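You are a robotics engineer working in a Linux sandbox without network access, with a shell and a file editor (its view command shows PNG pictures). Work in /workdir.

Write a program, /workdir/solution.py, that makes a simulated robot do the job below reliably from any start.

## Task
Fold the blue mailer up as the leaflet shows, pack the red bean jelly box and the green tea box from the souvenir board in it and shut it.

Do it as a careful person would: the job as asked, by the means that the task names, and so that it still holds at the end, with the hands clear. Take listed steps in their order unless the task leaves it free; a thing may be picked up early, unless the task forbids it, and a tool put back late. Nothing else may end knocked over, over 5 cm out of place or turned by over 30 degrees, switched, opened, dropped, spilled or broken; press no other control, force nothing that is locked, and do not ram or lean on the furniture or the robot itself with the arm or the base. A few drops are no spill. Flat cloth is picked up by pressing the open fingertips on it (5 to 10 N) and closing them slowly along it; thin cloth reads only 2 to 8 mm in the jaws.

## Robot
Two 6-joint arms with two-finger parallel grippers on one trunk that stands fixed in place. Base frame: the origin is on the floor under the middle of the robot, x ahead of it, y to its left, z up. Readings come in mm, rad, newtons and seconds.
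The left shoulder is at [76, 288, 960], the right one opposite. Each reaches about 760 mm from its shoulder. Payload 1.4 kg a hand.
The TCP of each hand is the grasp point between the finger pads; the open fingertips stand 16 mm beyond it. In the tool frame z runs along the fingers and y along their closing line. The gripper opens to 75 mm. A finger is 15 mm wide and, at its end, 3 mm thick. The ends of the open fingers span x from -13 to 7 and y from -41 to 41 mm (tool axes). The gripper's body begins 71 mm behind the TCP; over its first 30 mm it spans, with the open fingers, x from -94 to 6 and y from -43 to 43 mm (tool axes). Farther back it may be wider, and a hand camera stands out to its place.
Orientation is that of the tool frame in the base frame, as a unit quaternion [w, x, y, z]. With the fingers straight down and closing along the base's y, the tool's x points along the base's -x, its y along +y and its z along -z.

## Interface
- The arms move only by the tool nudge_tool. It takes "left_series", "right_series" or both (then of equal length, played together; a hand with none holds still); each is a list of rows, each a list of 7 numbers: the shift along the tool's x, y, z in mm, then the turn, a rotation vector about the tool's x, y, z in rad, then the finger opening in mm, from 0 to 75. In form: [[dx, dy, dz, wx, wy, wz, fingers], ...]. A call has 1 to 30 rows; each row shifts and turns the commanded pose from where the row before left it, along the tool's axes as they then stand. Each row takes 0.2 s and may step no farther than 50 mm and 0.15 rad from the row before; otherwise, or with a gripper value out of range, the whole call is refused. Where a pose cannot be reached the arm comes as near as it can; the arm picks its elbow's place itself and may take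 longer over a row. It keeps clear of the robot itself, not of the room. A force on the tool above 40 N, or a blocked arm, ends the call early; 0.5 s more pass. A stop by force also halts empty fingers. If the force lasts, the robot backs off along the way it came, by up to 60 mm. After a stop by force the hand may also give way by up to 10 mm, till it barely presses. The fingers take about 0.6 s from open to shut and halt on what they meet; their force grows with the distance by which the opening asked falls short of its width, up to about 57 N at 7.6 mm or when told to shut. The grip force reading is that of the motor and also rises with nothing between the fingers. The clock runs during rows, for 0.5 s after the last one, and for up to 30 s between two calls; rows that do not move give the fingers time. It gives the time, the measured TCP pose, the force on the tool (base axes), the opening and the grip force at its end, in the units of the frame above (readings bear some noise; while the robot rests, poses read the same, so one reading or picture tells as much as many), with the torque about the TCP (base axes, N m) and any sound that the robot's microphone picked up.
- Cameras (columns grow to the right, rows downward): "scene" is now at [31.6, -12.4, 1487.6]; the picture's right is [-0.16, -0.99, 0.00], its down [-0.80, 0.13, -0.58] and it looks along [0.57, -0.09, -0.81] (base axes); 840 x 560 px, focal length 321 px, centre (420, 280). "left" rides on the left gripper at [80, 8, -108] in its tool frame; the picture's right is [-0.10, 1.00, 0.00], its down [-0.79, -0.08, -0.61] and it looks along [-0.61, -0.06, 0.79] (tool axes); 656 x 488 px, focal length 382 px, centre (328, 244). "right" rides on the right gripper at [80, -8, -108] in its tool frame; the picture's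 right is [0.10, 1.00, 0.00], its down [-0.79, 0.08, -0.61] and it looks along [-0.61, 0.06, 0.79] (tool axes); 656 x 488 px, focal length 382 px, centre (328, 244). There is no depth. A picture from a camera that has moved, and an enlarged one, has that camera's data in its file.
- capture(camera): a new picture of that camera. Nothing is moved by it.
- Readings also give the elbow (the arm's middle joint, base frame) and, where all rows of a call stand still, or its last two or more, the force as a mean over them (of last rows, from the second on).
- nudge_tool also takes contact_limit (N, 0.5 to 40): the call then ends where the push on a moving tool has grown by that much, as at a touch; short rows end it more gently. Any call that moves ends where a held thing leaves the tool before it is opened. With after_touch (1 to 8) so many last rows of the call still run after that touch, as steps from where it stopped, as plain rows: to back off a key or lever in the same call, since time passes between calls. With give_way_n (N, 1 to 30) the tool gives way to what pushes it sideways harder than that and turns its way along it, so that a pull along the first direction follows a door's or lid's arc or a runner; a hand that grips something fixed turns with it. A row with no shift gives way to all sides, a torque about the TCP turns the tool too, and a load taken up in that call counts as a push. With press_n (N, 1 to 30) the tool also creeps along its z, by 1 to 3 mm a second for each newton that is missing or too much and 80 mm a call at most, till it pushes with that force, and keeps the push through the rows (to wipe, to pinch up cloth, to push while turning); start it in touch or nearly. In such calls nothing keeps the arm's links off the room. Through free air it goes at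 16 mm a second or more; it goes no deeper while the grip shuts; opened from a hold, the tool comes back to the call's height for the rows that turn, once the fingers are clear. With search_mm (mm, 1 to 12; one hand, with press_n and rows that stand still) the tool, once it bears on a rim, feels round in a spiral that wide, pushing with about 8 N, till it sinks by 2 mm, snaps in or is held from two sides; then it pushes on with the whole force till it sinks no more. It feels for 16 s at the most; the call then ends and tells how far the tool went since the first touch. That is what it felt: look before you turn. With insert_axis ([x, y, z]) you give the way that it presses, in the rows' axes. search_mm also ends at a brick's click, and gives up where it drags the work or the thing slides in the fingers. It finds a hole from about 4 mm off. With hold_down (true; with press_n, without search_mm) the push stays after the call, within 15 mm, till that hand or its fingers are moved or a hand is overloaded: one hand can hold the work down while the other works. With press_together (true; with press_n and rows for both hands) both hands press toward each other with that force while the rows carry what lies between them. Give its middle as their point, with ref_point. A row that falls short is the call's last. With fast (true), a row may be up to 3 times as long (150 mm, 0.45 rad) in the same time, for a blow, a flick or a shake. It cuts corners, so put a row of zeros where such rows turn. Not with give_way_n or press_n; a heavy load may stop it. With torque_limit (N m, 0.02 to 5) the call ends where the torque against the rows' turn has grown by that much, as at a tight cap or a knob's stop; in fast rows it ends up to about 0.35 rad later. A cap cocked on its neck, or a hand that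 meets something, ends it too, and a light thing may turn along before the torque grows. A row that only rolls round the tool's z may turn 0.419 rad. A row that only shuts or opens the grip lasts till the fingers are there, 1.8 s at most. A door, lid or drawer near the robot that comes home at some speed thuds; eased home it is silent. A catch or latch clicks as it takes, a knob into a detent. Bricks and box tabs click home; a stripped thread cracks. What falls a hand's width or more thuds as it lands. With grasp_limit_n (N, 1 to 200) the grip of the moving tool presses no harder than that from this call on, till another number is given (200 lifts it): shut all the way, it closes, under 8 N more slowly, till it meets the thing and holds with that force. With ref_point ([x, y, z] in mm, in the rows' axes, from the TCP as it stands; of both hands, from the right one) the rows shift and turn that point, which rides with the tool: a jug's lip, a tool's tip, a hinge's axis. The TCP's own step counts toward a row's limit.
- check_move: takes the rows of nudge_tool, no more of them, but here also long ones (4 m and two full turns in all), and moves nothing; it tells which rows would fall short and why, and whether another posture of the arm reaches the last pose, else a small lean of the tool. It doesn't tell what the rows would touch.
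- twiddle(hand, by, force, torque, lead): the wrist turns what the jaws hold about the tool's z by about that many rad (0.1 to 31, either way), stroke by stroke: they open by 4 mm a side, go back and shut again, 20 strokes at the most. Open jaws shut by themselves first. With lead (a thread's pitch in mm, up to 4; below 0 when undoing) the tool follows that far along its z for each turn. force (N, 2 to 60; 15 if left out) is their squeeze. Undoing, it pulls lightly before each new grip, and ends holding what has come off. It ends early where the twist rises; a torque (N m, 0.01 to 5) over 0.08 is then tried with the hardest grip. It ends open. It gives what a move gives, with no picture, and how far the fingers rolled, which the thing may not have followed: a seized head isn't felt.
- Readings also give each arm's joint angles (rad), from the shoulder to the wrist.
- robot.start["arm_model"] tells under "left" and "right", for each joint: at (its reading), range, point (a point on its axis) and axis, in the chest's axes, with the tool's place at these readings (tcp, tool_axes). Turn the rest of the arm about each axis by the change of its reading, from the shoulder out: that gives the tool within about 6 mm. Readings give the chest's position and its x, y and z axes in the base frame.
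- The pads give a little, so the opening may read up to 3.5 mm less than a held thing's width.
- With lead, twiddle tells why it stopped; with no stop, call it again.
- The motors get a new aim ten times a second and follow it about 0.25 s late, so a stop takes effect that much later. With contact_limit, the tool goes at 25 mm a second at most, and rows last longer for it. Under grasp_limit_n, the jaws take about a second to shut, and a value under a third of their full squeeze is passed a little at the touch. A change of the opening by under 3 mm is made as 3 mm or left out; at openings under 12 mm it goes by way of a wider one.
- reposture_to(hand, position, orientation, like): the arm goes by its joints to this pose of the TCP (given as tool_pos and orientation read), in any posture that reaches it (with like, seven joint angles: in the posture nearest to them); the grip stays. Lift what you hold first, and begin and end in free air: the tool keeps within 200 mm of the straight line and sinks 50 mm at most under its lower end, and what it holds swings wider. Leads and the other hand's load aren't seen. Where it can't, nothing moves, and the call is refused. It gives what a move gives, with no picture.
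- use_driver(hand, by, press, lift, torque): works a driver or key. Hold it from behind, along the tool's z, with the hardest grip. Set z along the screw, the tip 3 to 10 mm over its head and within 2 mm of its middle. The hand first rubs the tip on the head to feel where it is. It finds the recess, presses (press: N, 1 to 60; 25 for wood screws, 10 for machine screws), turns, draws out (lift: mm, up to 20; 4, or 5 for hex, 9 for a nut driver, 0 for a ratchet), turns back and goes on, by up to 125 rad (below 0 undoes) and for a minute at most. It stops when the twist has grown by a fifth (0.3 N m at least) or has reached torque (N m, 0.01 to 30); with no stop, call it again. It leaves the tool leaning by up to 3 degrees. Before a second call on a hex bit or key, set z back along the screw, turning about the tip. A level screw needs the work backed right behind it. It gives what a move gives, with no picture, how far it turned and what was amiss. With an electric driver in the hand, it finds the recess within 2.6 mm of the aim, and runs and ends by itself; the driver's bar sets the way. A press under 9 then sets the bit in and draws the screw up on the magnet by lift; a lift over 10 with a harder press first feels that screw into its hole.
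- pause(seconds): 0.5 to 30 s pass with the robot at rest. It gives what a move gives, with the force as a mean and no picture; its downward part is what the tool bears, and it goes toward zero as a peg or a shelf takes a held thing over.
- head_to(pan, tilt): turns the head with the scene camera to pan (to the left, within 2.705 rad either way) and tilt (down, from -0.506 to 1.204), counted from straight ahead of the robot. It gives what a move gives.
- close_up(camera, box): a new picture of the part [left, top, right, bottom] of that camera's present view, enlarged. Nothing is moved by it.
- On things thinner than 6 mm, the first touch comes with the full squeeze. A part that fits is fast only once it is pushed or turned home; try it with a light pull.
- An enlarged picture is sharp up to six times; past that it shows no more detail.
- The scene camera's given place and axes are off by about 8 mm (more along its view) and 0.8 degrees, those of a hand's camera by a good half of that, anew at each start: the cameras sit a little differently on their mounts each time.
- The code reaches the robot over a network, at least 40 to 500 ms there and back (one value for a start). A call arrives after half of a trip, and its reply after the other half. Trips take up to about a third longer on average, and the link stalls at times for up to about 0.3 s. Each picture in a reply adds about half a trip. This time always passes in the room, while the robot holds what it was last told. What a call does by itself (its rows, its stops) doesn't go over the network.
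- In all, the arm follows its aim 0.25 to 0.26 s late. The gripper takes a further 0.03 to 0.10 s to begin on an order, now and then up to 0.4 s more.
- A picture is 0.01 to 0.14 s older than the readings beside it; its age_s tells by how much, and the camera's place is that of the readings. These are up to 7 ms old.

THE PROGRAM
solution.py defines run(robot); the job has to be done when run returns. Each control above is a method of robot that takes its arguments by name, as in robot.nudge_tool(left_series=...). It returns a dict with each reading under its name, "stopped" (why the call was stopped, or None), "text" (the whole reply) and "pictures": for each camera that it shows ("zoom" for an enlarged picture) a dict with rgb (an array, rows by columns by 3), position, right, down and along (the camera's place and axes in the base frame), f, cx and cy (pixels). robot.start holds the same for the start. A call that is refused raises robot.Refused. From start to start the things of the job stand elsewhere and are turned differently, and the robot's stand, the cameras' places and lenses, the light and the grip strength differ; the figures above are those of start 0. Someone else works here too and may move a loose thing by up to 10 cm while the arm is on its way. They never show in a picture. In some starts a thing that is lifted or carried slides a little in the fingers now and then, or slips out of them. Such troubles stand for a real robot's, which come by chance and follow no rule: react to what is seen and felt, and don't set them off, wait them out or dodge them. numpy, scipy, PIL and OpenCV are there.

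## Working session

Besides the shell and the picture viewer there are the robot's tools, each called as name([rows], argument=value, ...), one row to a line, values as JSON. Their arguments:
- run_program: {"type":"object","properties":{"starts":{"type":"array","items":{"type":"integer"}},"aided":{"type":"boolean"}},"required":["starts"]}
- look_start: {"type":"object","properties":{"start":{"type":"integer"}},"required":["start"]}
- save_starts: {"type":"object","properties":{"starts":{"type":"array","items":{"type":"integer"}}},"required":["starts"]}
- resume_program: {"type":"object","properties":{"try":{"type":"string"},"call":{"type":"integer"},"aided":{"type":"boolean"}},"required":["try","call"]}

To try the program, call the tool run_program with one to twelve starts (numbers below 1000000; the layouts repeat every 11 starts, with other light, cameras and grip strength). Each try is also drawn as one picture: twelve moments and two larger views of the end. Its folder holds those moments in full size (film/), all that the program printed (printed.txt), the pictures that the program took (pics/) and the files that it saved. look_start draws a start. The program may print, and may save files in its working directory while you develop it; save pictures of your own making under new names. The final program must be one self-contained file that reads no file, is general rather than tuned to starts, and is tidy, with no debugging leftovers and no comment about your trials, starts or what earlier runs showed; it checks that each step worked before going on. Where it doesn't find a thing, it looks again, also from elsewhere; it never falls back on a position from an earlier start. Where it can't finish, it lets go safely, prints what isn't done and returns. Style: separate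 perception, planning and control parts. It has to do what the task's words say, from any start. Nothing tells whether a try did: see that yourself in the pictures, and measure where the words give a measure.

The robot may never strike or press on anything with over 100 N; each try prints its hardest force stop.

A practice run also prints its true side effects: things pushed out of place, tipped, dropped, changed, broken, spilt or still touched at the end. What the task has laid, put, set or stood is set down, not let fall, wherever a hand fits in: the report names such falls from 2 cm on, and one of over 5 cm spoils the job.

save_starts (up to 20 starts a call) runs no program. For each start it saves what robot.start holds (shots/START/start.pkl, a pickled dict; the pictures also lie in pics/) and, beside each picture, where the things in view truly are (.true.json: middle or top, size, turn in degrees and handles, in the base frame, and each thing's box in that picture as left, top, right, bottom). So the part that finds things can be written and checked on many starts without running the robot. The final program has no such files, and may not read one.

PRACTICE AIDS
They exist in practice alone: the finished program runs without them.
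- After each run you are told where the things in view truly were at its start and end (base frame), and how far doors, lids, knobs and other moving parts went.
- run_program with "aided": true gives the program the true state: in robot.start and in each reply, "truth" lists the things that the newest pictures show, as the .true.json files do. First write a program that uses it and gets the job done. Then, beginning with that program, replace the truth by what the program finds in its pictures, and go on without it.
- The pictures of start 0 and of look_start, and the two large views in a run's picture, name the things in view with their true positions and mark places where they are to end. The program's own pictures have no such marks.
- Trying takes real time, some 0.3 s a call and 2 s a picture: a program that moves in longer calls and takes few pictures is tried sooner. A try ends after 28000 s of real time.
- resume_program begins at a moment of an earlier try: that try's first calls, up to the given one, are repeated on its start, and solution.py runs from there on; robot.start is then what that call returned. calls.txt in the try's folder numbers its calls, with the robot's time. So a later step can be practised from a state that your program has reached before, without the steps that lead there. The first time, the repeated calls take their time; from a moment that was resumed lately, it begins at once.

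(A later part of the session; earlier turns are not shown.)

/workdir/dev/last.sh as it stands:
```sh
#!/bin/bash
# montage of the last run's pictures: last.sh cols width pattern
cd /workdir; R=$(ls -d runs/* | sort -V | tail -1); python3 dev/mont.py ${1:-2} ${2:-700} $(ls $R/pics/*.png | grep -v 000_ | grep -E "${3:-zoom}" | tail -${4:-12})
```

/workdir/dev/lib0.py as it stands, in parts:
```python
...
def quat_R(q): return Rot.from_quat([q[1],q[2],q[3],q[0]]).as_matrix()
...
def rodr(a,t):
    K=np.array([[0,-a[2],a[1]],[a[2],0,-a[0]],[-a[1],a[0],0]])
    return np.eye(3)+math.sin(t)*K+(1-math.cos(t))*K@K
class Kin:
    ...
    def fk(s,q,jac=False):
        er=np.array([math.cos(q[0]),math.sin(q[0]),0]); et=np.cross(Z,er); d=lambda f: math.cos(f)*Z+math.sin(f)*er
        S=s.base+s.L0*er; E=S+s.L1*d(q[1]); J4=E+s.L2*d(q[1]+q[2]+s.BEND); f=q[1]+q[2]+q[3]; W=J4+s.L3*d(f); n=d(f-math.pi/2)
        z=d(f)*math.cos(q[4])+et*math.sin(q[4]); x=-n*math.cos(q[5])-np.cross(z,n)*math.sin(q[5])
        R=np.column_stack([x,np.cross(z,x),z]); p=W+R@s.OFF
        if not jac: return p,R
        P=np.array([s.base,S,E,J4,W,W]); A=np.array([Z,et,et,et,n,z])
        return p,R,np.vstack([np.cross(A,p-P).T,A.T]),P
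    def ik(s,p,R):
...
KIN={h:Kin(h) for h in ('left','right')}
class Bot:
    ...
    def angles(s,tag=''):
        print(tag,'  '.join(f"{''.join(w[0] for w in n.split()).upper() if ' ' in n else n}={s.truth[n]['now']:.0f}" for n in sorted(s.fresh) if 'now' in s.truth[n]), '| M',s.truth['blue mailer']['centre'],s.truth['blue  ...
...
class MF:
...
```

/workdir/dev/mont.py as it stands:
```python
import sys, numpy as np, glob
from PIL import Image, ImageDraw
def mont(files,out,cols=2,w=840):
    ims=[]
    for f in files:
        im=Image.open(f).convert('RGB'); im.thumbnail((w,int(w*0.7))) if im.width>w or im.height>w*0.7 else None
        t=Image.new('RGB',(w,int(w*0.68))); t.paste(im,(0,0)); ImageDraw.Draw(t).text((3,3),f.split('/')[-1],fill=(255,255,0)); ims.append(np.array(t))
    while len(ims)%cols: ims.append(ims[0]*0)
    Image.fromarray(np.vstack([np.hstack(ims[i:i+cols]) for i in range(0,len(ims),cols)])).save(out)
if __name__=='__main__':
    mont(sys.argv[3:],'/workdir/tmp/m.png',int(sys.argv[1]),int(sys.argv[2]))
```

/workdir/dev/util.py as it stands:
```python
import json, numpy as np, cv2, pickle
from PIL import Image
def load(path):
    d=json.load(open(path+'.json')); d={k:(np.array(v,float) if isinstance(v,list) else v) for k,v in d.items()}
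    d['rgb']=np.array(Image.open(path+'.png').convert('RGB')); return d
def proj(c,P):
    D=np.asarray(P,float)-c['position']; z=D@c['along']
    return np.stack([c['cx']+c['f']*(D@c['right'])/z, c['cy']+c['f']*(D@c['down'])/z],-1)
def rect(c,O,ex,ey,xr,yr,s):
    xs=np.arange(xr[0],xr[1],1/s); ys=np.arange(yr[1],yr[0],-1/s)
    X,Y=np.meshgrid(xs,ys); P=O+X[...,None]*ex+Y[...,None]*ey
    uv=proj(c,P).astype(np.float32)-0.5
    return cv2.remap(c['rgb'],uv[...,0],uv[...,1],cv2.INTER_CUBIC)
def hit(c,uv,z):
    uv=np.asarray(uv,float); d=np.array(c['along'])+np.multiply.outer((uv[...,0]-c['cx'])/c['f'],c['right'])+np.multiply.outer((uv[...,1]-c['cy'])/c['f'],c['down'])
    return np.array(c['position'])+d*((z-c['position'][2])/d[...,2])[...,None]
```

run_program(starts=[0,3,4], aided=true)

```text
start 0: the program ran to its end; ended at 116 s after 70 calls; force stops 0; side effects: none; picture: runs/009_start0/film.png
truly, at the start (base frame, mm): blue mailer middle [442.0, 122.0, 744.0], turned -74.0 degrees; red bean jelly box middle [491.0, -261.0, 760.0], turned -116.0 degrees; blue mailer inside top [446.0, 123.0, 746.0], turned -74.0 degrees; green tea box middle [579.0, -303.0, 759.0], turned -116.0 degrees; blue mailer front wall middle [357.0, 97.0, 744.0], turned to 0.0 degrees (shut 90.0, open 0.0); blue mailer right front ear middle [390.0, -13.0, 744.0], turned to -0.0 degrees (shut 90.0, open 0.0); blue mailer left front ear middle [326.0, 208.0, 744.0], turned to -0.0 degrees (shut 90.0, open 0.0); blue mailer right outer wall middle [477.0, 1.0, 744.0], turned to -0.0 degrees (shut 90.0, open 0.0); blue mailer left outer wall middle [407.0, 243.0, 744.0], turned to -0.0 degrees (shut 90.0, open 0.0); blue mailer right wall top middle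 [487.0, -33.0, 744.0], turned to 0.0 degrees (shut 90.0, open 0.0); blue mailer left wall top middle [397.0, 277.0, 744.0], turned to 0.0 degrees (shut 90.0, open 0.0); blue mailer back wall middle [528.0, 147.0, 744.0], turned to -0.0 degrees (shut 90.0, open 0.0); blue mailer right inner wall middle [497.0, -67.0, 744.0], turned to 0.0 degrees (shut 90.0, open 0.0); blue mailer left inner wall middle [387.0, 311.0, 744.0], turned to 0.0 degrees (shut 90.0, open 0.0); blue mailer right back ear middle [558.0, 36.0, 744.0], turned to 0.0 degrees (shut 90.0, open 0.0); blue mailer left back ear middle [494.0, 257.0, 744.0], turned to 0.0 degrees (shut 90.0, open 0.0)
truly, at the end (base frame, mm): blue mailer middle [442.0, 122.0, 744.0], turned -74.0 degrees; red bean jelly box middle [491.0, -261.0, 760.0], turned -116.0 degrees; blue mailer inside top [446.0, 123.0, 746.0], turned -74.0 degrees; green tea box middle [579.0, -303.0, 759.0], turned -116.0 degrees; blue mailer left inner wall middle [387.0, 311.0, 744.0], turned to 0.0 degrees (shut 90.0, open 0.0); blue mailer left wall top middle [397.0, 277.0, 744.0], turned to 0.0 degrees (shut 90.0, open 0.0); blue mailer left outer wall middle [407.0, 243.0, 744.0], turned to -0.0 degrees (shut 90.0, open 0.0); blue mailer left front ear middle [326.0, 208.0, 744.0], turned to -0.0 degrees (shut 90.0, open 0.0); blue mailer left back ear middle [494.0, 257.0, 744.0], turned to 0.0 degrees (shut 90.0, open 0.0); souvenir board middle [537.0, -283.0, 748.0], turned -116.0 degrees; blue mailer left lid wing middle [582.0, 273.0, 744.0], turned to 0.0 degrees (shut 90.0, open 0.0); blue mailer front wall middle [357.0, 97.0, 744.0], turned to 0.0 degrees (shut 90.0, open 0.0); blue mailer back wall middle [528.0,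 147.0, 744.0], turned to -0.0 degrees (shut 90.0, open 0.0)
truly, parts that move: blue mailer front wall turns from 90 (shut) to 0 (open) degrees: 0 at the start, 0 to 0 on the way, 0 at the end; blue mailer right front ear turns from 90 (shut) to 0 (open) degrees: -0 at the start, -0 to -0 on the way, -0 at the end; blue mailer left front ear turns from 90 (shut) to 0 (open) degrees: -0 at the start, -0 to -0 on the way, -0 at the end; blue mailer right outer wall turns from 90 (shut) to 0 (open) degrees: -0 at the start, -0 to -0 on the way, -0 at the end; blue mailer left outer wall turns from 90 (shut) to 0 (open) degrees: -0 at the start, -0 to -0 on the way, -0 at the end; blue mailer right wall top turns from 90 (shut) to 0 (open) degrees: 0 at the start, 0 to 0 on the way, 0 at the end; blue mailer left wall top turns from 90 (shut) to 0 (open) degrees: 0 at the start, 0 to 0 on the way, 0 at the end; blue mailer back wall turns from 90 (shut) to 0 (open) degrees: -0 at the start, -0 to -0 on the way, -0 at the end

start 3: the program ran to its end; ended at 117 s after 70 calls; force stops 0; side effects: none; picture: runs/009_start3/film.png
truly, at the start (base frame, mm): blue mailer middle [460.0, 40.0, 743.0], turned -128.0 degrees; red bean jelly box middle [440.0, -352.0, 758.0], turned -147.0 degrees; blue mailer inside top [463.0, 37.0, 744.0], turned -128.0 degrees; green tea box middle [492.0, -430.0, 757.0], turned -147.0 degrees; blue mailer left front ear middle [462.0, 184.0, 743.0], turned to -0.0 degrees (shut 90.0, open 0.0); blue mailer front wall middle [390.0, 94.0, 743.0], turned to 0.0 degrees (shut 90.0, open 0.0); souvenir board middle [467.0, -393.0, 746.0], turned -147.0 degrees; blue mailer left inner wall middle [582.0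, 195.0, 743.0], turned to 0.0 degrees (shut 90.0, open 0.0); blue mailer left wall top middle [560.0, 167.0, 743.0], turned to 0.0 degrees (shut 90.0, open 0.0); blue mailer left outer wall middle [538.0, 139.0, 743.0], turned to -0.0 degrees (shut 90.0, open 0.0)
truly, at the end (base frame, mm): blue mailer middle [460.0, 40.0, 743.0], turned -128.0 degrees; red bean jelly box middle [440.0, -352.0, 758.0], turned -147.0 degrees; blue mailer inside top [463.0, 37.0, 744.0], turned -128.0 degrees; green tea box middle [492.0, -430.0, 757.0], turned -147.0 degrees; souvenir board middle [467.0, -393.0, 746.0], turned -147.0 degrees; blue mailer left front ear middle [462.0, 184.0, 743.0], turned to -0.0 degrees (shut 90.0, open 0.0); blue mailer right inner wall middle [339.0, -115.0, 743.0], turned to 0.0 degrees (shut 90.0, open 0.0); blue mailer front wall middle [390.0, 94.0, 743.0], turned to 0.0 degrees (shut 90.0, open 0.0); blue mailer right wall top middle [360.0, -88.0, 743.0], turned to 0.0 degrees (shut 90.0, open 0.0); blue mailer right back ear middle [458.0, -105.0, 743.0], turned to 0.0 degrees (shut 90.0, open 0.0); blue mailer right lid wing middle [534.0, -153.0, 743.0], turned to 0.0 degrees (shut 90.0, open 0.0); blue mailer left inner wall middle [582.0, 195.0, 743.0], turned to 0.0 degrees (shut 90.0, open 0.0); blue mailer left wall top middle [560.0, 167.0, 743.0], turned to 0.0 degrees (shut 90.0, open 0.0)
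truly, parts that move: blue mailer left front ear turns from 90 (shut) to 0 (open) degrees: -0 at the start, -0 to -0 on the way, -0 at the end; blue mailer front wall turns from 90 (shut) to 0 (open) degrees: 0 at the start, 0 to 0 on the way, 0 at the end; blue mailer left inner wall turns from 90 (shut) to 0 (open) degrees: 0 at the start, 0 to 0 on the way, 0 at the end; blue mailer left wall top turns from 90 (shut) to 0 (open) degrees: 0 at the start, 0 to 0 on the way, 0 at the end; blue mailer left outer wall turns from 90 (shut) to 0 (open) degrees: -0 at the start, -0 to -0 on the way, -0 at the end; blue mailer right inner wall turns from 90 (shut) to 0 (open) degrees: 0 at the start, 0 to 0 on the way, 0 at the end; blue mailer right wall top turns from 90 (shut) to 0 (open) degrees: 0 at the start, 0 to 0 on the way, 0 at the end; blue mailer right back ear turns from 90 (shut) to 0 (open) degrees: 0 at the start, 0 to 0 on the way, 0 at the end

start 4: the program ran to its end; ended at 118 s after 70 calls; force stops 0; side effects: none; picture: runs/009_start4/film.png
truly, at the start (base frame, mm): blue mailer middle [455.0, -51.0, 736.0], turned -117.0 degrees; red bean jelly box middle [440.0, -319.0, 751.0], turned -151.0 degrees; blue mailer inside top [458.0, -53.0, 738.0], turned -117.0 degrees; green tea box middle [486.0, -404.0, 750.0], turned -151.0 degrees; blue mailer right inner wall middle [365.0, -226.0, 736.0], turned to 0.0 degrees (shut 90.0, open 0.0); blue mailer right wall top middle [381.0, -195.0, 736.0], turned to 0.0 degrees (shut 90.0, open 0.0); blue mailer right outer wall middle [397.0, -163.0, 736.0], turned to -0.0 degrees (shut 90.0, open 0.0); blue mailer right front ear middle [324.0, -113.0, 736.0], turned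 to -0.0 degrees (shut 90.0, open 0.0); souvenir board middle [464.0, -364.0, 740.0], turned -151.0 degrees; blue mailer right back ear middle [480.0, -193.0, 736.0], turned to 0.0 degrees (shut 90.0, open 0.0); blue mailer left front ear middle [429.0, 91.0, 736.0], turned to -0.0 degrees (shut 90.0, open 0.0); blue mailer left inner wall middle [545.0, 124.0, 736.0], turned to 0.0 degrees (shut 90.0, open 0.0); blue mailer front wall middle [376.0, -11.0, 736.0], turned to 0.0 degrees (shut 90.0, open 0.0); blue mailer right lid wing middle [564.0, -226.0, 736.0], turned to 0.0 degrees (shut 90.0, open 0.0); blue mailer left wall top middle [529.0, 93.0, 736.0], turned to 0.0 degrees (shut 90.0, open 0.0); blue mailer back wall middle [534.0, -92.0, 736.0], turned to -0.0 degrees (shut 90.0, open 0.0)
truly, at the end (base frame, mm): blue mailer middle [455.0, -51.0, 736.0], turned -117.0 degrees; red bean jelly box middle [440.0, -319.0, 751.0], turned -151.0 degrees; blue mailer inside top [458.0, -53.0, 738.0], turned -117.0 degrees; green tea box middle [486.0, -404.0, 750.0], turned -151.0 degrees; souvenir board middle [464.0, -364.0, 740.0], turned -151.0 degrees; blue mailer right inner wall middle [365.0, -226.0, 736.0], turned to 0.0 degrees (shut 90.0, open 0.0); blue mailer right wall top middle [381.0, -195.0, 736.0], turned to 0.0 degrees (shut 90.0, open 0.0); blue mailer right outer wall middle [397.0, -163.0, 736.0], turned to -0.0 degrees (shut 90.0, open 0.0); blue mailer right back ear middle [480.0, -193.0, 736.0], turned to 0.0 degrees (shut 90.0, open 0.0); blue mailer right front ear middle [324.0, -113.0, 736.0], turned to -0.0 degrees (shut 90.0, open 0.0); blue mailer right lid wing middle [564.0, -226.0, 736.0], turned to 0.0 degrees (shut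 90.0, open 0.0); blue mailer left front ear middle [429.0, 91.0, 736.0], turned to -0.0 degrees (shut 90.0, open 0.0)
truly, parts that move: blue mailer right inner wall turns from 90 (shut) to 0 (open) degrees: 0 at the start, 0 to 0 on the way, 0 at the end; blue mailer right wall top turns from 90 (shut) to 0 (open) degrees: 0 at the start, 0 to 0 on the way, 0 at the end; blue mailer right outer wall turns from 90 (shut) to 0 (open) degrees: -0 at the start, -0 to -0 on the way, -0 at the end; blue mailer right front ear turns from 90 (shut) to 0 (open) degrees: -0 at the start, -0 to -0 on the way, -0 at the end; blue mailer right back ear turns from 90 (shut) to 0 (open) degrees: 0 at the start, 0 to 0 on the way, 0 at the end; blue mailer left front ear turns from 90 (shut) to 0 (open) degrees: -0 at the start, -0 to -0 on the way, -0 at the end; blue mailer left inner wall turns from 90 (shut) to 0 (open) degrees: 0 at the start, 0 to 0 on the way, 0 at the end; blue mailer front wall turns from 90 (shut) to 0 (open) degrees: 0 at the start, 0 to 0 on the way, 0 at the end
```

```bash
cd /workdir; dev/last.sh 4 400 'left|right' 16; ls runs
```

```text
002_start0
003_start3
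004_start3
005_start0
006_start0
007_start0
008_start0
009_start0
009_start3
009_start4
```

View /workdir/tmp/m.png

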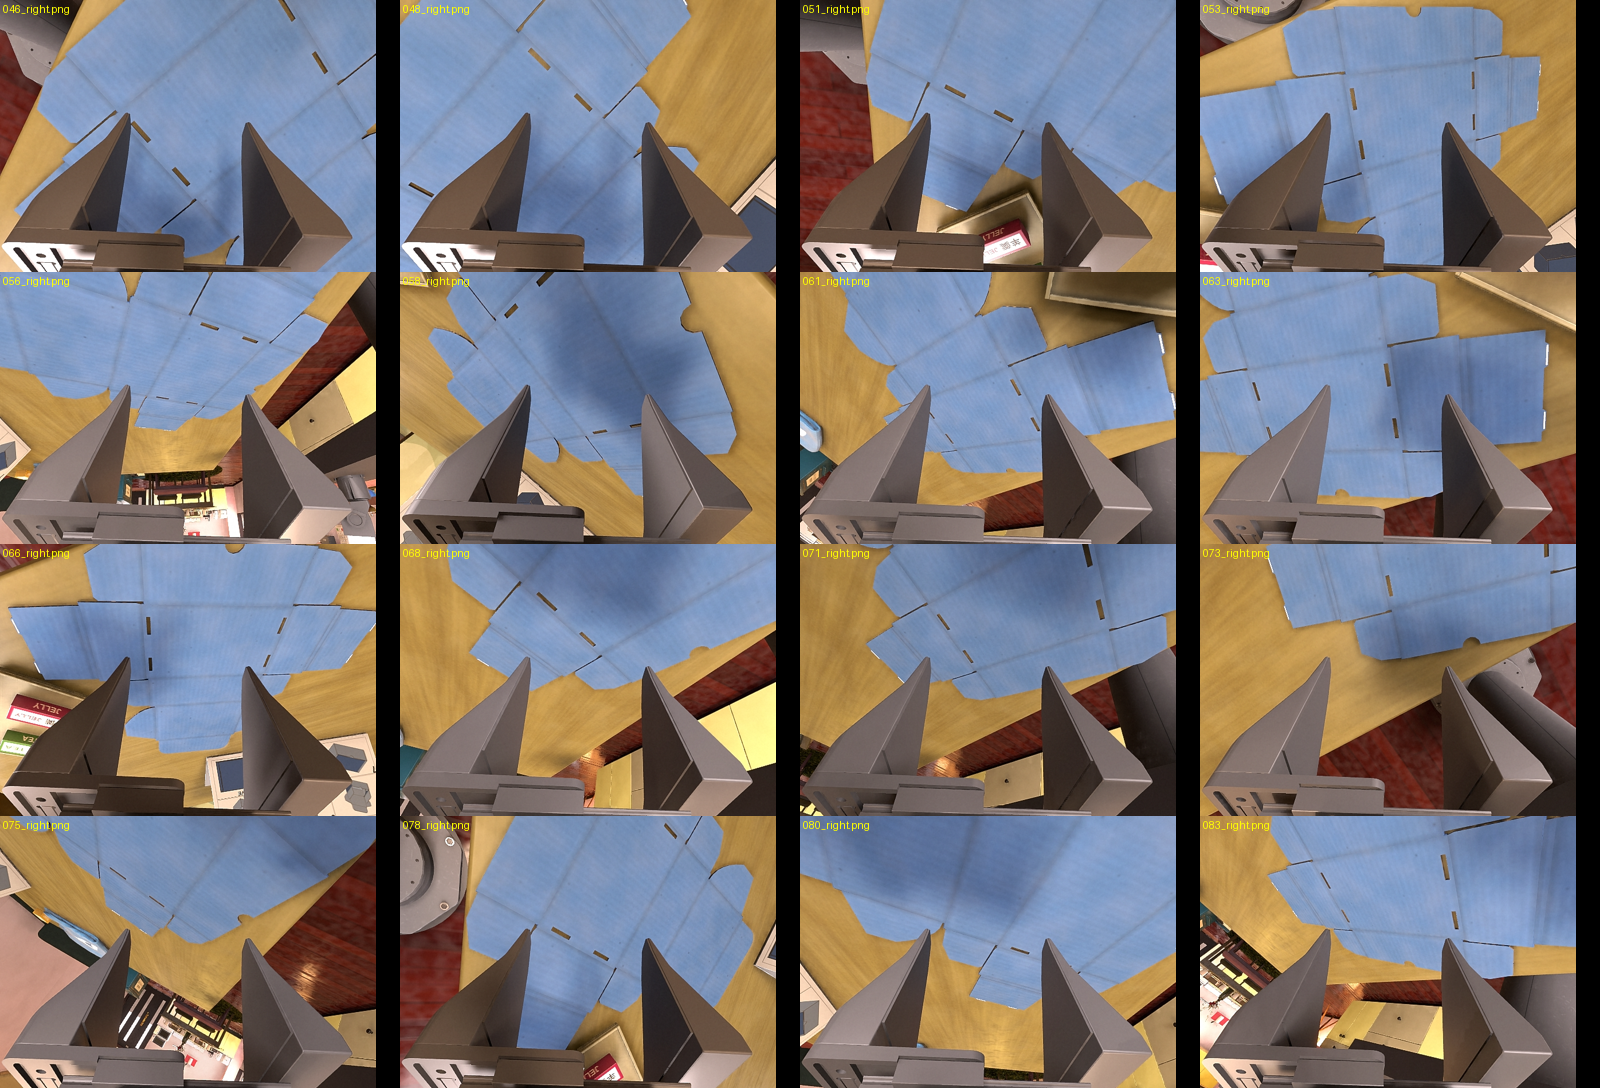

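```bash
cd /workdir
cat > dev/geo.py <<'EOF'
THICK=3.0
def _mirror(pts): return [(-x,y) for x,y in pts][::-1]
def _build():
    """name: (parent, hinge point, direction in which the panel extends, outline)"""
    P={}
    corner=[(56+22*math.cos(a),269+22*math.sin(a)) for a in np.linspace(0,math.pi/2,5)]
    notch=[(-11*math.cos(a),-122+11*math.sin(a)) for a in np.linspace(0,math.pi,7)]
    P['floor']=(None,(0,0),(0,1),[(-93.4,-56.5),(93.4,-56.5),(93.4,56.5),(-93.4,56.5)])
    P['front']=('floor',(0,-56.5),(0,-1),[(-90.5,-122)]+notch+[(90.5,-122),(90.5,-56.5),(-90.5,-56.5)])
    P['back']=('floor',(0,56.5),(0,1),[(-90.5,56.5),(90.5,56.5),(90.5,122),(-90.5,122)])
    P['lid']=('back',(0,121.5),(0,1),[(-83,122),(83,122),(83,232.3),(-83,232.3)])
    P['tuck']=('lid',(0,231),(0,1),[(-78,232.3),(78,232.3)]+corner+_mirror(corner))
    ear=[(90.5,60),(139,60),(142.7,64),(142.7,104),(118,118),(90.5,120)]
    for side,s in (('R',1),('L',-1)):
        m=(lambda p:p) if s>0 else _mirror
        P['fear'+side]=('front',(s*89.7,0),(s,0),m([(x,-y) for x,y in ear][::-1]))
        P['bear'+side]=('back',(s*89.7,0),(s,0),m(ear))
        P['outer'+side]=('floor',(s*93.4,0),(s,0),m([(93.4,-58),(159,-58),(159,58),(93.4,58)]))
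        P['top'+side]=('outer'+side,(s*158.2,0),(s,0),m([(159,-54.2),(164.9,-54),(164.9,54),(159,54.2)]))
        P['inner'+side]=('top'+side,(s*164.9,0),(s,0),m([(164.9,-54),(228.5,-51.2),(228.5,51.2),(164.9,54)]))
        P['wing'+side]=('lid',(s*82,0),(s,0),m([(83,125),(93,127),(103,131.5),(113,139.5),(124,151.5),(138.4,171),(138.4,206),(83,225.5)]))
    return P
PANELS=_build()
SLOTS=[[(s*86.4+dx,y+dy) for dx,dy in ((-2.3,-12),(-2.3,12),(2.3,12),(2.3,-12))] for s in (1,-1) for y in (30,-30)]
def fold(angles):
    """placement (R,t) of each panel in the mailer's frame; flat panels lie in z=0 (mid thickness)"""
    T={}
    for n,(par,pt,d,_) in PANELS.items():
        if par is None: T[n]=(np.eye(3),np.zeros(3)); continue
        Rh=rodr((d[1],-d[0],0),math.radians(angles.get(n,0))); p=np.array([pt[0],pt[1],0.]); R,t=T[par]
        T[n]=(R@Rh,t+R@(p-Rh@p))
    return T
def inside(poly,pts):
    poly=np.asarray(poly,float); a=poly[:,None]; b=np.roll(poly,-1,0)[:,None]; x,y=pts[None,:,0],pts[None,:,1]
    c=((a[...,1]>y)!=(b[...,1]>y))&(x<(b[...,0]-a[...,0])*(y-a[...,1])/(b[...,1]-a[...,1]+1e-12)+a[...,0])
    return c.sum(0)%2==1
def _edge_samples(step=5.):
    out=[]
    for k,(n,(par,pt,d,poly)) in enumerate(PANELS.items()):
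        for ring in [poly]+(SLOTS if n=='floor' else []):
            for a,b in zip(ring,ring[1:]+ring[:1]):
                a=np.array(a,float);b=np.array(b,float);L=np.linalg.norm(b-a); t=(b-a)/L; m=max(1,int(round(L/step)))
                for u in (np.arange(m)+.5)/m:
                    p=a+(b-a)*u; o=np.array([t[1],-t[0]])
                    joined=ring is poly and any(inside(v[3],(p+o*0.8)[None])[0] for v in PANELS.values())
                    out.append((k,p[0],p[1],o[0],o[1],joined))
    return np.array(out)
EDGES=_edge_samples()
def blueness(rgb):
    f=cv2.GaussianBlur(rgb.astype(np.float32),(0,0),0.7)
    return (f[...,2]-f[...,0])/(f[...,2]+f[...,0]+20)
def project(cam,P):
    D=(P-cam['p'])@cam['R']; z=np.maximum(D[...,2],1)
    return np.stack([cam['cx']+cam['f']*D[...,0]/z,cam['cy']+cam['f']*D[...,1]/z],-1)
def as_cam(c):
    R=Rot.from_matrix(np.column_stack([c['right'],c['down'],c['along']])).as_matrix()
    return dict(p=np.array(c['position'],float),R=R,f=c['f'],cx=c['cx']-.5,cy=c['cy']-.5,rgb=c['rgb'])
def finger_hulls(g):
    out=[]
    for s in (1,-1):
        sec=[(16,-6,6,2.5),(-14,-33,6.5,7.5),(-42,-58,7,20),(-58,-94,7,29),(-80,-94,7,29)]
        for a,b in zip(sec,sec[1:]):
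            out.append(np.array([(x,s*(g/2+y),z) for z,x0,x1,t in (a,b) for x in (x0,x1) for y in (0,t)]))
    out.append(np.array([(x,y,z) for x in (-94,7) for y in (-47,47) for z in (-71,-100)],float))
    return out
def hand_mask(cam,p,R,g,grow):
    m=np.zeros(cam['rgb'].shape[:2],np.uint8)
    for H in finger_hulls(g):
        cv2.fillConvexPoly(m,cv2.convexHull(np.round(project(cam,p+H@R.T)).astype(np.int32)),1)
    return cv2.dilate(m,np.ones((2*grow+1,2*grow+1),np.uint8))>0
def sample(img,uv): return cv2.remap(img,uv[...,0].astype(np.float32),uv[...,1].astype(np.float32),cv2.INTER_LINEAR,borderMode=cv2.BORDER_REPLICATE)
def find_edges(B,mask,uv,nrm,reach,thr=0.1):
    s=np.arange(-reach-2,reach+2.01,0.5); line=uv[:,None]+nrm[:,None]*s[None,:,None]
    prof=sample(B,line); bad=sample(mask.astype(np.float32),line)>0
    H,W=B.shape; bad|=(line[...,0]<1)|(line[...,0]>W-2)|(line[...,1]<1)|(line[...,1]>H-2)
    drop=prof[:,:-4]-prof[:,4:]; drop[bad[:,:-4]|bad[:,4:]|(prof[:,:-4]<thr)]=0; s=s[2:-2]
    k=np.argmax(np.minimum(drop,0.15)*(1-0.5*np.abs(s)/reach)+drop*0.2,1); i=np.arange(len(k))
    for _ in range(3):
        kk=np.clip(k[:,None]+[-1,0,1],0,len(s)-1); k=kk[i,np.argmax(drop[i[:,None],kk],1)]
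    k=np.clip(k,1,len(s)-2); a,b,c=drop[i,k-1],drop[i,k],drop[i,k+1]
    off=s[k]+0.25*np.clip((a-c)/np.minimum(a-2*b+c,-1e-6),-2,2)
    return off,(b>0.05)&(a>0)&(c>0)
EOF
cat > dev/cal1.py <<'EOF'
import sys; sys.path.insert(0,'/workdir/dev')
from lib0 import *
exec(open('/workdir/dev/geo.py').read())
from PIL import Image
def fit_cam(cam,mask,M):
    B=blueness(cam['rgb']); E=EDGES[EDGES[:,5]==0]
    P=M.O+np.c_[E[:,1:3],np.full(len(E),3.)]@M.R.T; N=np.c_[E[:,3:5],np.zeros(len(E))]@M.R.T
    c0=dict(cam); piv=cam['p']+cam['R'][:,2]*130
    def mk(x):
        Q=Rot.from_rotvec(x[3:]/300).as_matrix(); return dict(c0,p=piv+Q@(c0['p']-piv)+x[:3],R=Q@c0['R'])
    x=np.zeros(6)
    for reach in (50,40,30,20,12,8,5,3,3):
        c=mk(x); uv=project(c,P); Tn=project(c,P+np.cross(Z,N))-uv; n=np.c_[-Tn[:,1],Tn[:,0]]; n/=np.linalg.norm(n,axis=1)[:,None]+1e-9
        n*=np.sign(((project(c,P+N)-uv)*n).sum(1))[:,None]
        off,ok=find_edges(B,mask,uv,n,reach); tgt=uv+n*off[:,None]; ok&=((P-c['p'])@c['R'][:,2]>30)
        for it in range(4):
            res=lambda x:((project(mk(x),P[ok])-tgt[ok])*n[ok]).sum(1)
            r=res(x); J=np.array([(res(x+d*.1)-r)/.1 for d in np.eye(6)]).T; w=1/(1+(r/(reach/4))**2)**1.5
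            H=J.T@(J*w[:,None])/(reach/4)**2/3; pr=np.diag([1/8**2]*3+[1/15**2]*3)
            x-=np.linalg.solve(H+pr,J.T@(w*r)/(reach/4)**2/3+pr@x)
    return mk(x),r,tgt[ok],np.sqrt(np.diag(np.linalg.inv(H+pr))),P
if __name__=='__main__':
  for run in sys.argv[1:]:
    T,data=pickle.load(open(run+'/cal.pkl','rb')); M=MF(T); ims=[]; out=[]
    for h,cmd,r,c in data:
        cam=as_cam(c)
        if r is None:
            c2,res,pts,sd,P=fit_cam(cam,np.zeros(cam['rgb'].shape[:2],bool),M); print(h,c2['p']-cam['p'],np.degrees(Rot.from_matrix(c2['R']@cam['R'].T).as_rotvec()),np.median(abs(res)).round(2),sd); continue
        p=np.array(r[h+'_tool_pos']);R=quat_R(r[h+'_orientation']); mask=hand_mask(cam,p,R,75,8)
        c2,res,pts,sd,P=fit_cam(cam,mask,M)
        Q=c2['R']@cam['R'].T; R2=Q@R; p2=c2['p']+Q@(p-cam['p'])
        q=KIN[h].ik(p,R)[0]; dq=KIN[h].ik(p2,R2)[0]-q
        out.append((h,q,p,R,p2,R2,sd,(abs(res)<1).sum(),cmd,r))
        print(h[0],'dp',p2-p,'dR',np.degrees(Rot.from_matrix(R.T@R2).as_rotvec()),'dq',np.degrees(dq),(abs(res)<1).sum(),len(res),sd.max().round(1))
        im=cam['rgb'].copy(); im[mask]=im[mask]//2+np.uint8([0,60,0])
        for u in project(c2,P): cv2.circle(im,tuple(np.clip(u,-9999,9999).round().astype(int)),1,(255,0,0),-1)
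        ims.append(cv2.resize(im,(400,298),interpolation=cv2.INTER_AREA))
    pickle.dump(out,open(run+'/fit.pkl','wb'))
    Image.fromarray(np.vstack([np.hstack(ims[i:i+4]) for i in range(0,12,4)])).save('/workdir/tmp/a.png')
EOF
python3 dev/cal1.py runs/009_start0;  python3 dev/cal1.py runs/009_start3 runs/009_start4 > tmp/o.txt
```

```text
l dp [-4.6  2.1 -5.6] dR [-0.1 -1.  -1.9] dq [ 0.5 -1.7  4.4 -3.5 -0.3 -1.8] 105 129 1.2
l dp [ 1.2 -5.2  4. ] dR [ 1.4  0.8 -1.6] dq [-0.7 -1.4  1.9 -2.5 -0.4 -3. ] 36 37 7.2
l dp [ 2.9  4.8 -3.1] dR [-1.1  0.7 -2.8] dq [ 0.5 -0.2  1.2 -2.1  0.4 -2.7] 46 78 2.0
l dp [ 3.3  5.1 -2.5] dR [-0.9 -0.1 -2.7] dq [ 0.9  0.   0.8 -1.9 -0.4 -1.7] 17 27 4.4
l dp [-1.1  6.1 -6.5] dR [-0.   0.6 -2.7] dq [ 0.7  0.4  1.1 -1.2  0.6 -2.3] 31 34 9.2
l dp [-5.2 -1.1 -5.6] dR [-0.3 -1.2 -2.5] dq [-0.1 -2.3  5.4 -4.3  0.3 -2.8] 28 38 8.8
l dp [-4.1 -4.3 -2.5] dR [ 0.7 -0.8 -2.6] dq [-0.4 -1.8  3.4 -2.7 -0.1 -3.1] 35 48 2.8
l dp [-4.5 -1.2 -7.7] dR [ 1.5 -0.6 -2.6] dq [-0.5 -1.   4.1 -4.6  0.2 -2.3] 24 38 1.6
l dp [-1.   3.7 -0.3] dR [-1.4 -0.5 -2.5] dq [ 0.5 -0.8  1.7 -2.5  0.1 -1.8] 35 51 3.0
l dp [2.8 4.6 0.6] dR [-0.3  0.3 -1.3] dq [ 0.8  0.1 -0.2  0.  -0.  -0.7] 14 19 7.9
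l dp [ 1.3  3.8 -0.2] dR [ 0.5  1.3 -2.1] dq [ 0.4  1.6 -2.8  2.5  0.6 -2.5] 17 19 8.1
l dp [-1.9  2.6 -3.6] dR [-0.9 -1.2 -2.2] dq [ 0.7 -0.7  2.4 -3.1 -0.5 -1.9] 46 55 3.0
l dp [ 4.5  0.2 -3. ] dR [-0.3  1.2 -3. ] dq [-0.1  1.2 -0.9 -0.9  1.1 -2.9] 36 37 7.1
l dp [ 2.3  3.9 -3.6] dR [-1.4 -0.2 -2.2] dq [ 0.8  0.1  1.  -2.3 -0.5 -1.7] 73 93 1.4
l dp [3.6 4.8 2.1] dR [-0.3  0.9 -2. ] dq [ 0.6  0.3 -0.6 -0.   0.8 -1.3] 17 23 10.8
l dp [-2.   6.2 -4. ] dR [-0.7 -0.4 -3.1] dq [ 0.6 -1.1  2.7 -2.8  0.3 -2. ] 27 42 2.5
r dp [-2.3  2.3  2.4] dR [ 0.5 -0.9 -0.3] dq [ 0.8 -0.5 -0.2  0.6 -1.3  0.5] 28 35 7.5
r dp [ 0.1  1.4 -2.8] dR [ 0.4 -1.  -0.7] dq [ 0.5  0.6 -0.6  0.1 -1.4 -0.2] 12 19 5.2
r dp [ 0.7 -1.1  0.7] dR [-0.  -0.1 -0.1] dq [-0.1 -0.1  0.1  0.   0.  -0.2] 17 26 8.6
r dp [-2.5 -3.3 -2.7] dR [ 0.5 -0.9 -0.5] dq [ 0.4 -1.6  3.8 -2.8 -1.  -0.4] 39 49 1.8
r dp [0.3 2.8 3.2] dR [-0.5  0.4 -0.1] dq [ 0.2 -0.4  0.2 -0.6  0.2  0.4] 4 9 12.4
r dp [-0.4  3.2  2. ] dR [ 1.2 -0.3 -0. ] dq [ 0.6  2.1 -4.9  3.6 -0.9  0. ] 52 61 3.5
r dp [-1.   1.7 -0.9] dR [ 0.1 -0.7 -0.4] dq [ 0.5 -0.   0.2 -0.3 -0.8  0.1] 31 44 5.4
r dp [-2.6 -1.7 -1.3] dR [ 1.   1.8 -0.2] dq [ 0.9  0.2 -0.2  0.9 -2.5  0.6] 39 50 1.5
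r dp [ 0.5 -5.   1.3] dR [-1.2  1.8 -0.3] dq [ 0.1  0.2 -1.3  2.4 -1.8 -0.6] 55 76 3.2
r dp [-0.6 -6.6 -1.1] dR [ 0.1  1.4 -0.2] dq [ 0.1 -0.5  1.2 -0.5 -1.4 -0.1] 42 56 7.2
r dp [-3.2  0.3 -3.7] dR [-0.2 -1.  -1.1] dq [ 0.6 -0.6  2.2 -2.4 -0.7 -0.8] 41 59 1.8
r dp [-5.2  1.7  2.4] dR [ 1.1  1.4 -0.5] dq [ 1.1  0.5 -1.3  2.1 -1.7  0.6] 45 59 2.2
r dp [-2.5 -0.6 -0.7] dR [-0.  -1.1 -0.8] dq [ 0.6 -0.5  1.3 -1.  -1.3 -0.4] 24 32 4.9
r dp [-1.7  0.3  0.5] dR [-0.7 -0.7 -0.9] dq [ 0.4 -0.6  1.  -0.9 -1.  -0.5] 22 33 4.6
r dp [-0.1  1.6  1. ] dR [-0.4 -0.9  0.5] dq [ 0.6 -0.3  0.2 -0.2 -1.3  1.1] 23 28 5.8
r dp [ 0.  -0.1 -1.5] dR [-0.2 -0.4  0. ] dq [ 0.1 -0.3  0.9 -0.8 -0.3  0.2] 21 23 10.7
scene [-0.5 -0.5  2.4] [ 0.6  0.  -0.1] 0.84 [6.2 7.4 6.2 2.9 2.9 2.2]
zoom [-4.1 -5.   0. ] [ 0.7 -0.2 -0. ] 0.58 [4.  5.9 2.8 2.  1.9 1.2]
```

View /workdir/tmp/a.png

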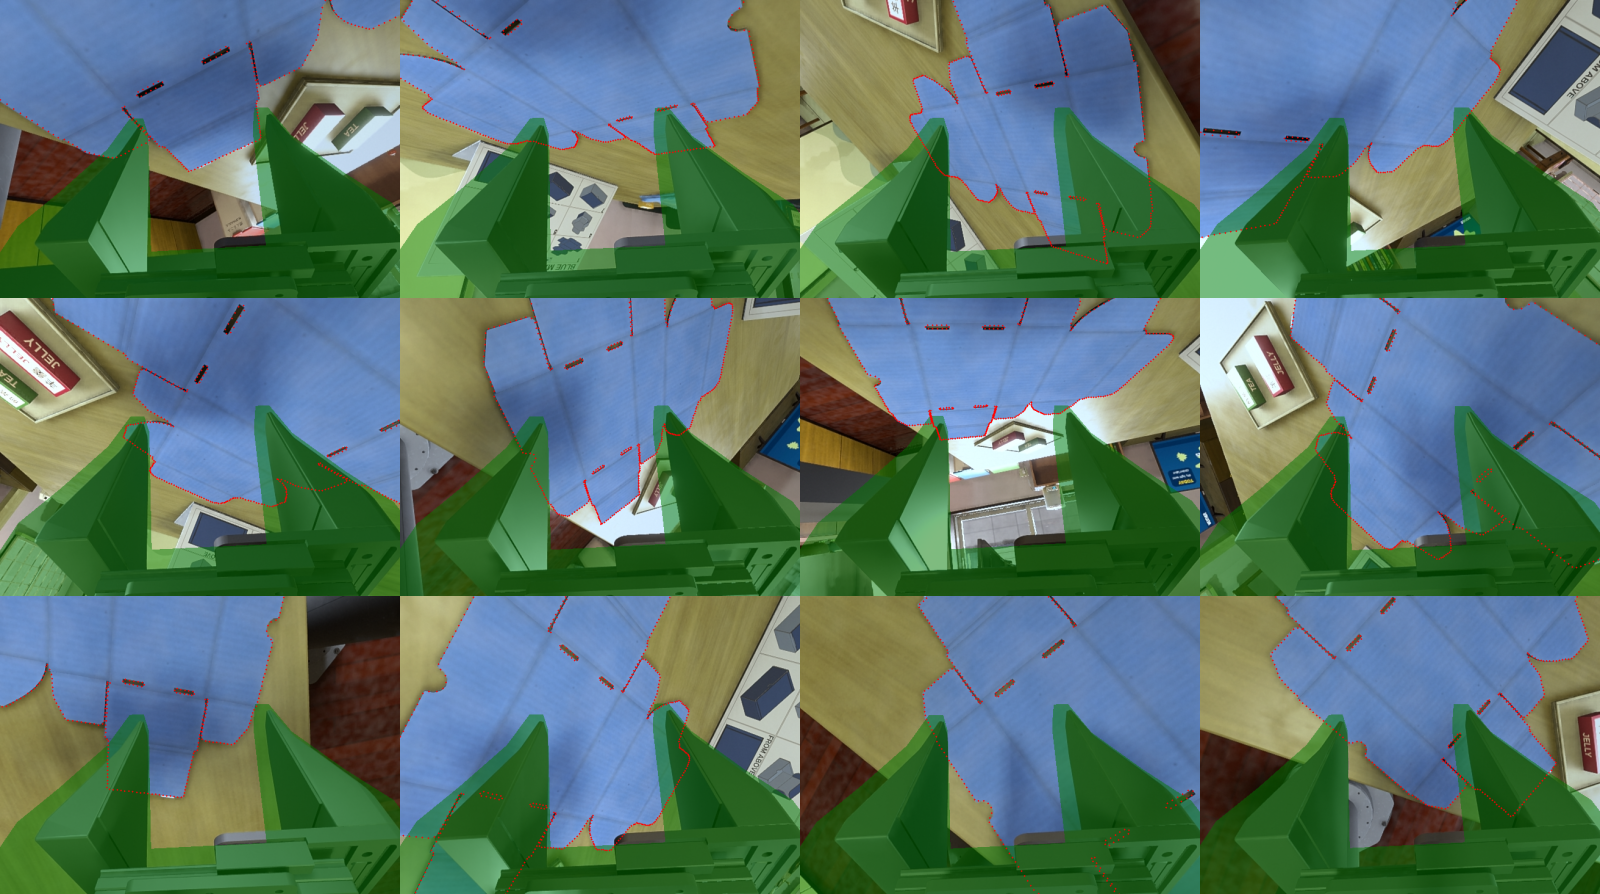

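```bash
cd /workdir; python3 - <<'EOF'
s=open('dev/cal1.py').read()
s=s.replace("    c0=dict(cam);","""    G=np.array([(x,y,3) for x in range(-80,81,10) for y in range(-110,220,10)]); uv=project(cam,M.O+G@M.R.T); H_,W_=B.shape
    ok=(uv[:,0]>0)&(uv[:,0]<W_-1)&(uv[:,1]>0)&(uv[:,1]<H_-1); uv=uv[ok].astype(int); uv=uv[~mask[uv[:,1],uv[:,0]]]
    lvl=np.median(B[uv[:,1],uv[:,0]]); B=B-lvl+0.25
    c0=dict(cam);""")
open('dev/cal1.py','w').write(s)
EOF
python3 dev/cal1.py runs/009_start3 runs/009_start4 runs/009_start0 | grep -v '^[lr] '
cat > dev/cal2.py <<'EOF'
import sys; sys.path.insert(0,'/workdir/dev')
from lib0 import *
from scipy.optimize import least_squares
np.set_printoptions(precision=2,suppress=True)
def grav(K,q):
    p,R,J,P=K.fk(q,True); A=J[3:].T
    coms=[(1,(P[1]+P[2])/2,1.2),(2,(P[2]+P[3])/2,1.0),(3,(P[3]+P[4])/2,.45),(4,P[4],.4),(5,P[4]+R[:,2]*70,.7)]
    return np.array([sum(np.cross(c-P[i],-Z*9.81e-3*m)@A[i] for k,c,m in coms if k>=i) for i in range(6)])
for run in sys.argv[1:]:
    D=pickle.load(open(run+'/fit.pkl','rb'))
    for h in KIN:
        d=[x for x in D if x[0]==h and x[6].max()<3]; K=KIN[h]; G=[grav(K,x[1]) for x in d]
        S=[np.tanh((K.ik(*x[8])[0]-x[1])/0.003) for x in d]
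        for name,pr in (('tool',[0]*6+[5]*3+[3]*3+[0]*12),('off+tool',[3]*6+[3]*3+[.5]*3+[0]*12),('+flex',[3]*6+[3]*3+[.5]*3+[.5]*6+[0]*6),('+back',[3]*6+[3]*3+[.5]*3+[.5]*6+[.5]*6)):
            pr=np.array(pr,float)
            def res(u,raw=False):
                x=u*pr; out=[]
                for e,g,s in zip(d,G,S):
                    p,R=K.fk(e[1]+np.radians(x[:6]+x[12:18]*g+x[18:24]*s)); p=p+R@x[6:9]; R=R@Rot.from_rotvec(np.radians(x[9:12])).as_matrix()
                    out.append(np.r_[p-e[4],np.degrees(Rot.from_matrix(R@e[5].T).as_rotvec())*4])
                return np.array(out) if raw else np.r_[np.ravel(out),u]
            f=least_squares(res,np.zeros(24)); x=f.x*pr
            print(run[-6:],h,len(d),name,'rms',np.sqrt((res(f.x,1)**2).mean(0)), x[pr>0] if name=='+flex' else x[18:] if name=='+back' else '')
EOF
python3 dev/cal2.py runs/009_start0 runs/009_start3 runs/009_start4
```

```text
scene [-7.8  0.8  5.9] [-0.1  0.3 -0.3] 0.86 [4.7 6.2 5.8 2.5 2.5 1.4]
zoom [-6.2  4.9  3.6] [-0.5  0.3 -0.3] 0.38 [3.1 3.5 3.7 1.4 1.8 0.6]
scene [ 2.1 -1.3  0.1] [ 0.4 -0.8  0.5] 0.31 [4.1 5.4 5.3 2.2 2.2 1.2]
zoom [ 4.9 -1.3  3.7] [ 0.4 -0.6  0.5] 0.46 [2.9 4.5 2.6 1.6 1.4 0.9]
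scene [-3.6 -1.5  4.6] [ 0.4 -0.1  0.2] 0.84 [5.7 7.3 5.8 2.9 2.7 2.1]
zoom [-5.  -5.1 -0.5] [ 0.7 -0.2  0. ] 0.58 [3.8 5.9 2.7 2.  1.8 1.2]
start0 left 5 tool rms [1.35 1.28 1.95 2.76 3.8  1.77] 
start0 left 5 off+tool rms [0.84 0.99 1.63 1.18 1.06 1.25] 
start0 left 5 +flex rms [0.52 0.91 1.49 1.15 0.61 1.26] [-0.1  -0.94 -0.8  -2.46 -0.07 -2.34  4.98  2.43  0.77  0.01  0.04 -0.12  0.    0.01  0.6  -0.42 -0.4   0.  ]
start0 left 5 +back rms [0.2  0.81 1.43 1.03 0.71 1.28] [ 0.01 -0.05 -0.18 -0.06 -0.2   0.16]
start0 right 4 tool rms [0.89 2.19 1.53 2.96 3.08 2.21] 
start0 right 4 off+tool rms [0.83 1.57 2.04 0.6  1.32 1.58] 
start0 right 4 +flex rms [0.69 1.56 2.04 0.66 1.19 1.55] [ 0.99 -0.52 -0.6   0.11 -2.24  0.37  1.84 -0.1   1.97 -0.85  0.5   0.01 -0.    0.    0.23 -0.1  -0.11  0.  ]
start0 right 4 +back rms [0.65 0.66 1.56 0.79 1.07 1.01] [-0.21 -0.38  0.07  0.28  0.17 -0.21]
start3 left 3 tool rms [4.99 3.79 5.23 8.05 6.61 4.87] 
start3 left 3 off+tool rms [1.47 1.35 2.11 1.25 0.69 1.54] 
start3 left 3 +flex rms [0.6  1.4  1.41 0.88 1.07 1.64] [-1.48 -4.02  1.04 -5.1   0.78  0.51 10.73 -3.04 -2.9   0.51 -0.11  0.08  0.    0.11  0.61  0.35  0.28  0.  ]
start3 left 3 +back rms [0.58 0.84 0.36 0.91 0.56 0.46] [ 0.03  0.02  0.29  0.03 -0.55 -0.55]
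start3 right 0 tool rms nan 
start3 right 0 off+tool rms nan 
start3 right 0 +flex rms nan [0. 0. 0. 0. 0. 0. 0. 0. 0. 0. 0. 0. 0. 0. 0. 0. 0. 0.]
start3 right 0 +back rms nan [0. 0. 0. 0. 0. 0.]
start4 left 10 tool rms [2.56 1.81 2.58 2.42 3.29 2.11] 
start4 left 10 off+tool rms [2.   1.6  2.51 1.17 2.13 2.02] 
start4 left 10 +flex rms [2.02 1.54 2.49 1.17 1.81 1.93] [-0.12 -1.38 -0.01 -1.38 -0.23  0.06 -0.19 -3.15  2.65  0.12  0.08  0.07 -0.    0.03  0.3  -0.03  1.01  0.  ]
start4 left 10 +back rms [2.11 1.46 1.78 1.39 1.56 1.67] [-0.18 -0.24  0.   -0.06 -0.18 -0.04]
start4 right 5 tool rms [1.46 4.6  2.61 4.16 7.78 2.46] 
start4 right 5 off+tool rms [0.63 1.46 0.85 1.01 1.12 0.5 ] 
start4 right 5 +flex rms [0.56 1.46 0.84 1.   1.1  0.48] [ 0.73 -1.16  1.85 -3.62 -0.25  0.67  1.83 -0.52 -0.64 -0.47 -0.65  0.03 -0.   -0.04  0.13 -0.04  0.2   0.  ]
start4 right 5 +back rms [0.44 0.96 0.42 1.04 0.87 0.62] [-0.19  0.06 -0.23 -0.36 -0.07  0.1 ]/workdir/dev/cal2.py:23: RuntimeWarning: Mean of empty slice.
  print(run[-6:],h,len(d),name,'rms',np.sqrt((res(f.x,1)**2).mean(0)), x[pr>0] if name=='+flex' else x[18:] if name=='+back' else '')
numpy/_core/_methods.py:144: RuntimeWarning: invalid value encountered in scalar divide
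  ret = ret.dtype.type(ret / rcount)
```

```bash
cd /workdir; cat > tmp/t.py <<'EOF'
import sys; sys.path.insert(0,'/workdir/dev')
from cal1 import *
ims=[]
for run,k in (('runs/009_start0',2),('runs/009_start3',2),('runs/009_start3',19)):
    T,data=pickle.load(open(run+'/cal.pkl','rb')); M=MF(T)
    h,cmd,r,c=data[k]; cam=as_cam(c); p=np.array(r[h+'_tool_pos']);R=quat_R(r[h+'_orientation']); mask=hand_mask(cam,p,R,75,8)
    c2,res,pts,sd,P=fit_cam(cam,mask,M); im=cam['rgb'].copy(); B=blueness(im)
    for u in project(c2,P): cv2.circle(im,tuple(np.clip(u,-9999,9999).round().astype(int)),1,(255,0,0),-1)
    for u in pts: cv2.circle(im,tuple(u.round().astype(int)),2,(0,255,0),-1)
    ims.append(np.vstack([im[:330,60:600],cv2.cvtColor(np.uint8(np.clip(B*300+128,0,255)),cv2.COLOR_GRAY2RGB)[:330,60:600]]))
    u=pts[len(pts)//2].astype(int); print(np.round(B[u[1],u[0]-8:u[0]+8],2).tolist(),np.round(B[u[1]-8:u[1]+8,u[0]]*100).tolist())
Image.fromarray(np.hstack(ims)).save('tmp/a.png')
EOF
python3 tmp/t.py | sed 's/\(\.[0-9][0-9]\)[0-9]*/\1/g'
```

```text
[0.27, 0.27, 0.25, 0.25, 0.23, 0.21, 0.20, 0.14, 0.05, -0.03, -0.11, -0.18, -0.20, -0.23, -0.23, -0.23] [28.0, 27.0, 25.0, 21.0, 16.0, 6.0, -4.0, -5.0, 6.0, 18.0, 23.0, 26.0, 28.0, 29.0, 29.0, 28.0]
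[0.18, 0.18, 0.18, 0.15, 0.10, 0.00, -0.09, -0.07, 0.00, 0.10, 0.15, 0.18, 0.18, 0.18, 0.18, 0.18] [18.0, 17.0, 17.0, 17.0, 15.0, 13.0, 10.0, 6.0, 1.0, -2.0, -5.0, -7.0, -8.0, -7.0, -4.0, 0.0]
[0.15, 0.15, 0.14, 0.12, 0.10, 0.05, -0.0, -0.01, 0.01, 0.07, 0.11, 0.12, 0.15, 0.15, 0.15, 0.15] [13.0, 12.0, 11.0, 10.0, 9.0, 7.0, 5.0, 3.0, 2.0, 1.0, -1.0, -3.0, -6.0, -10.0, -15.0, -18.0]
```

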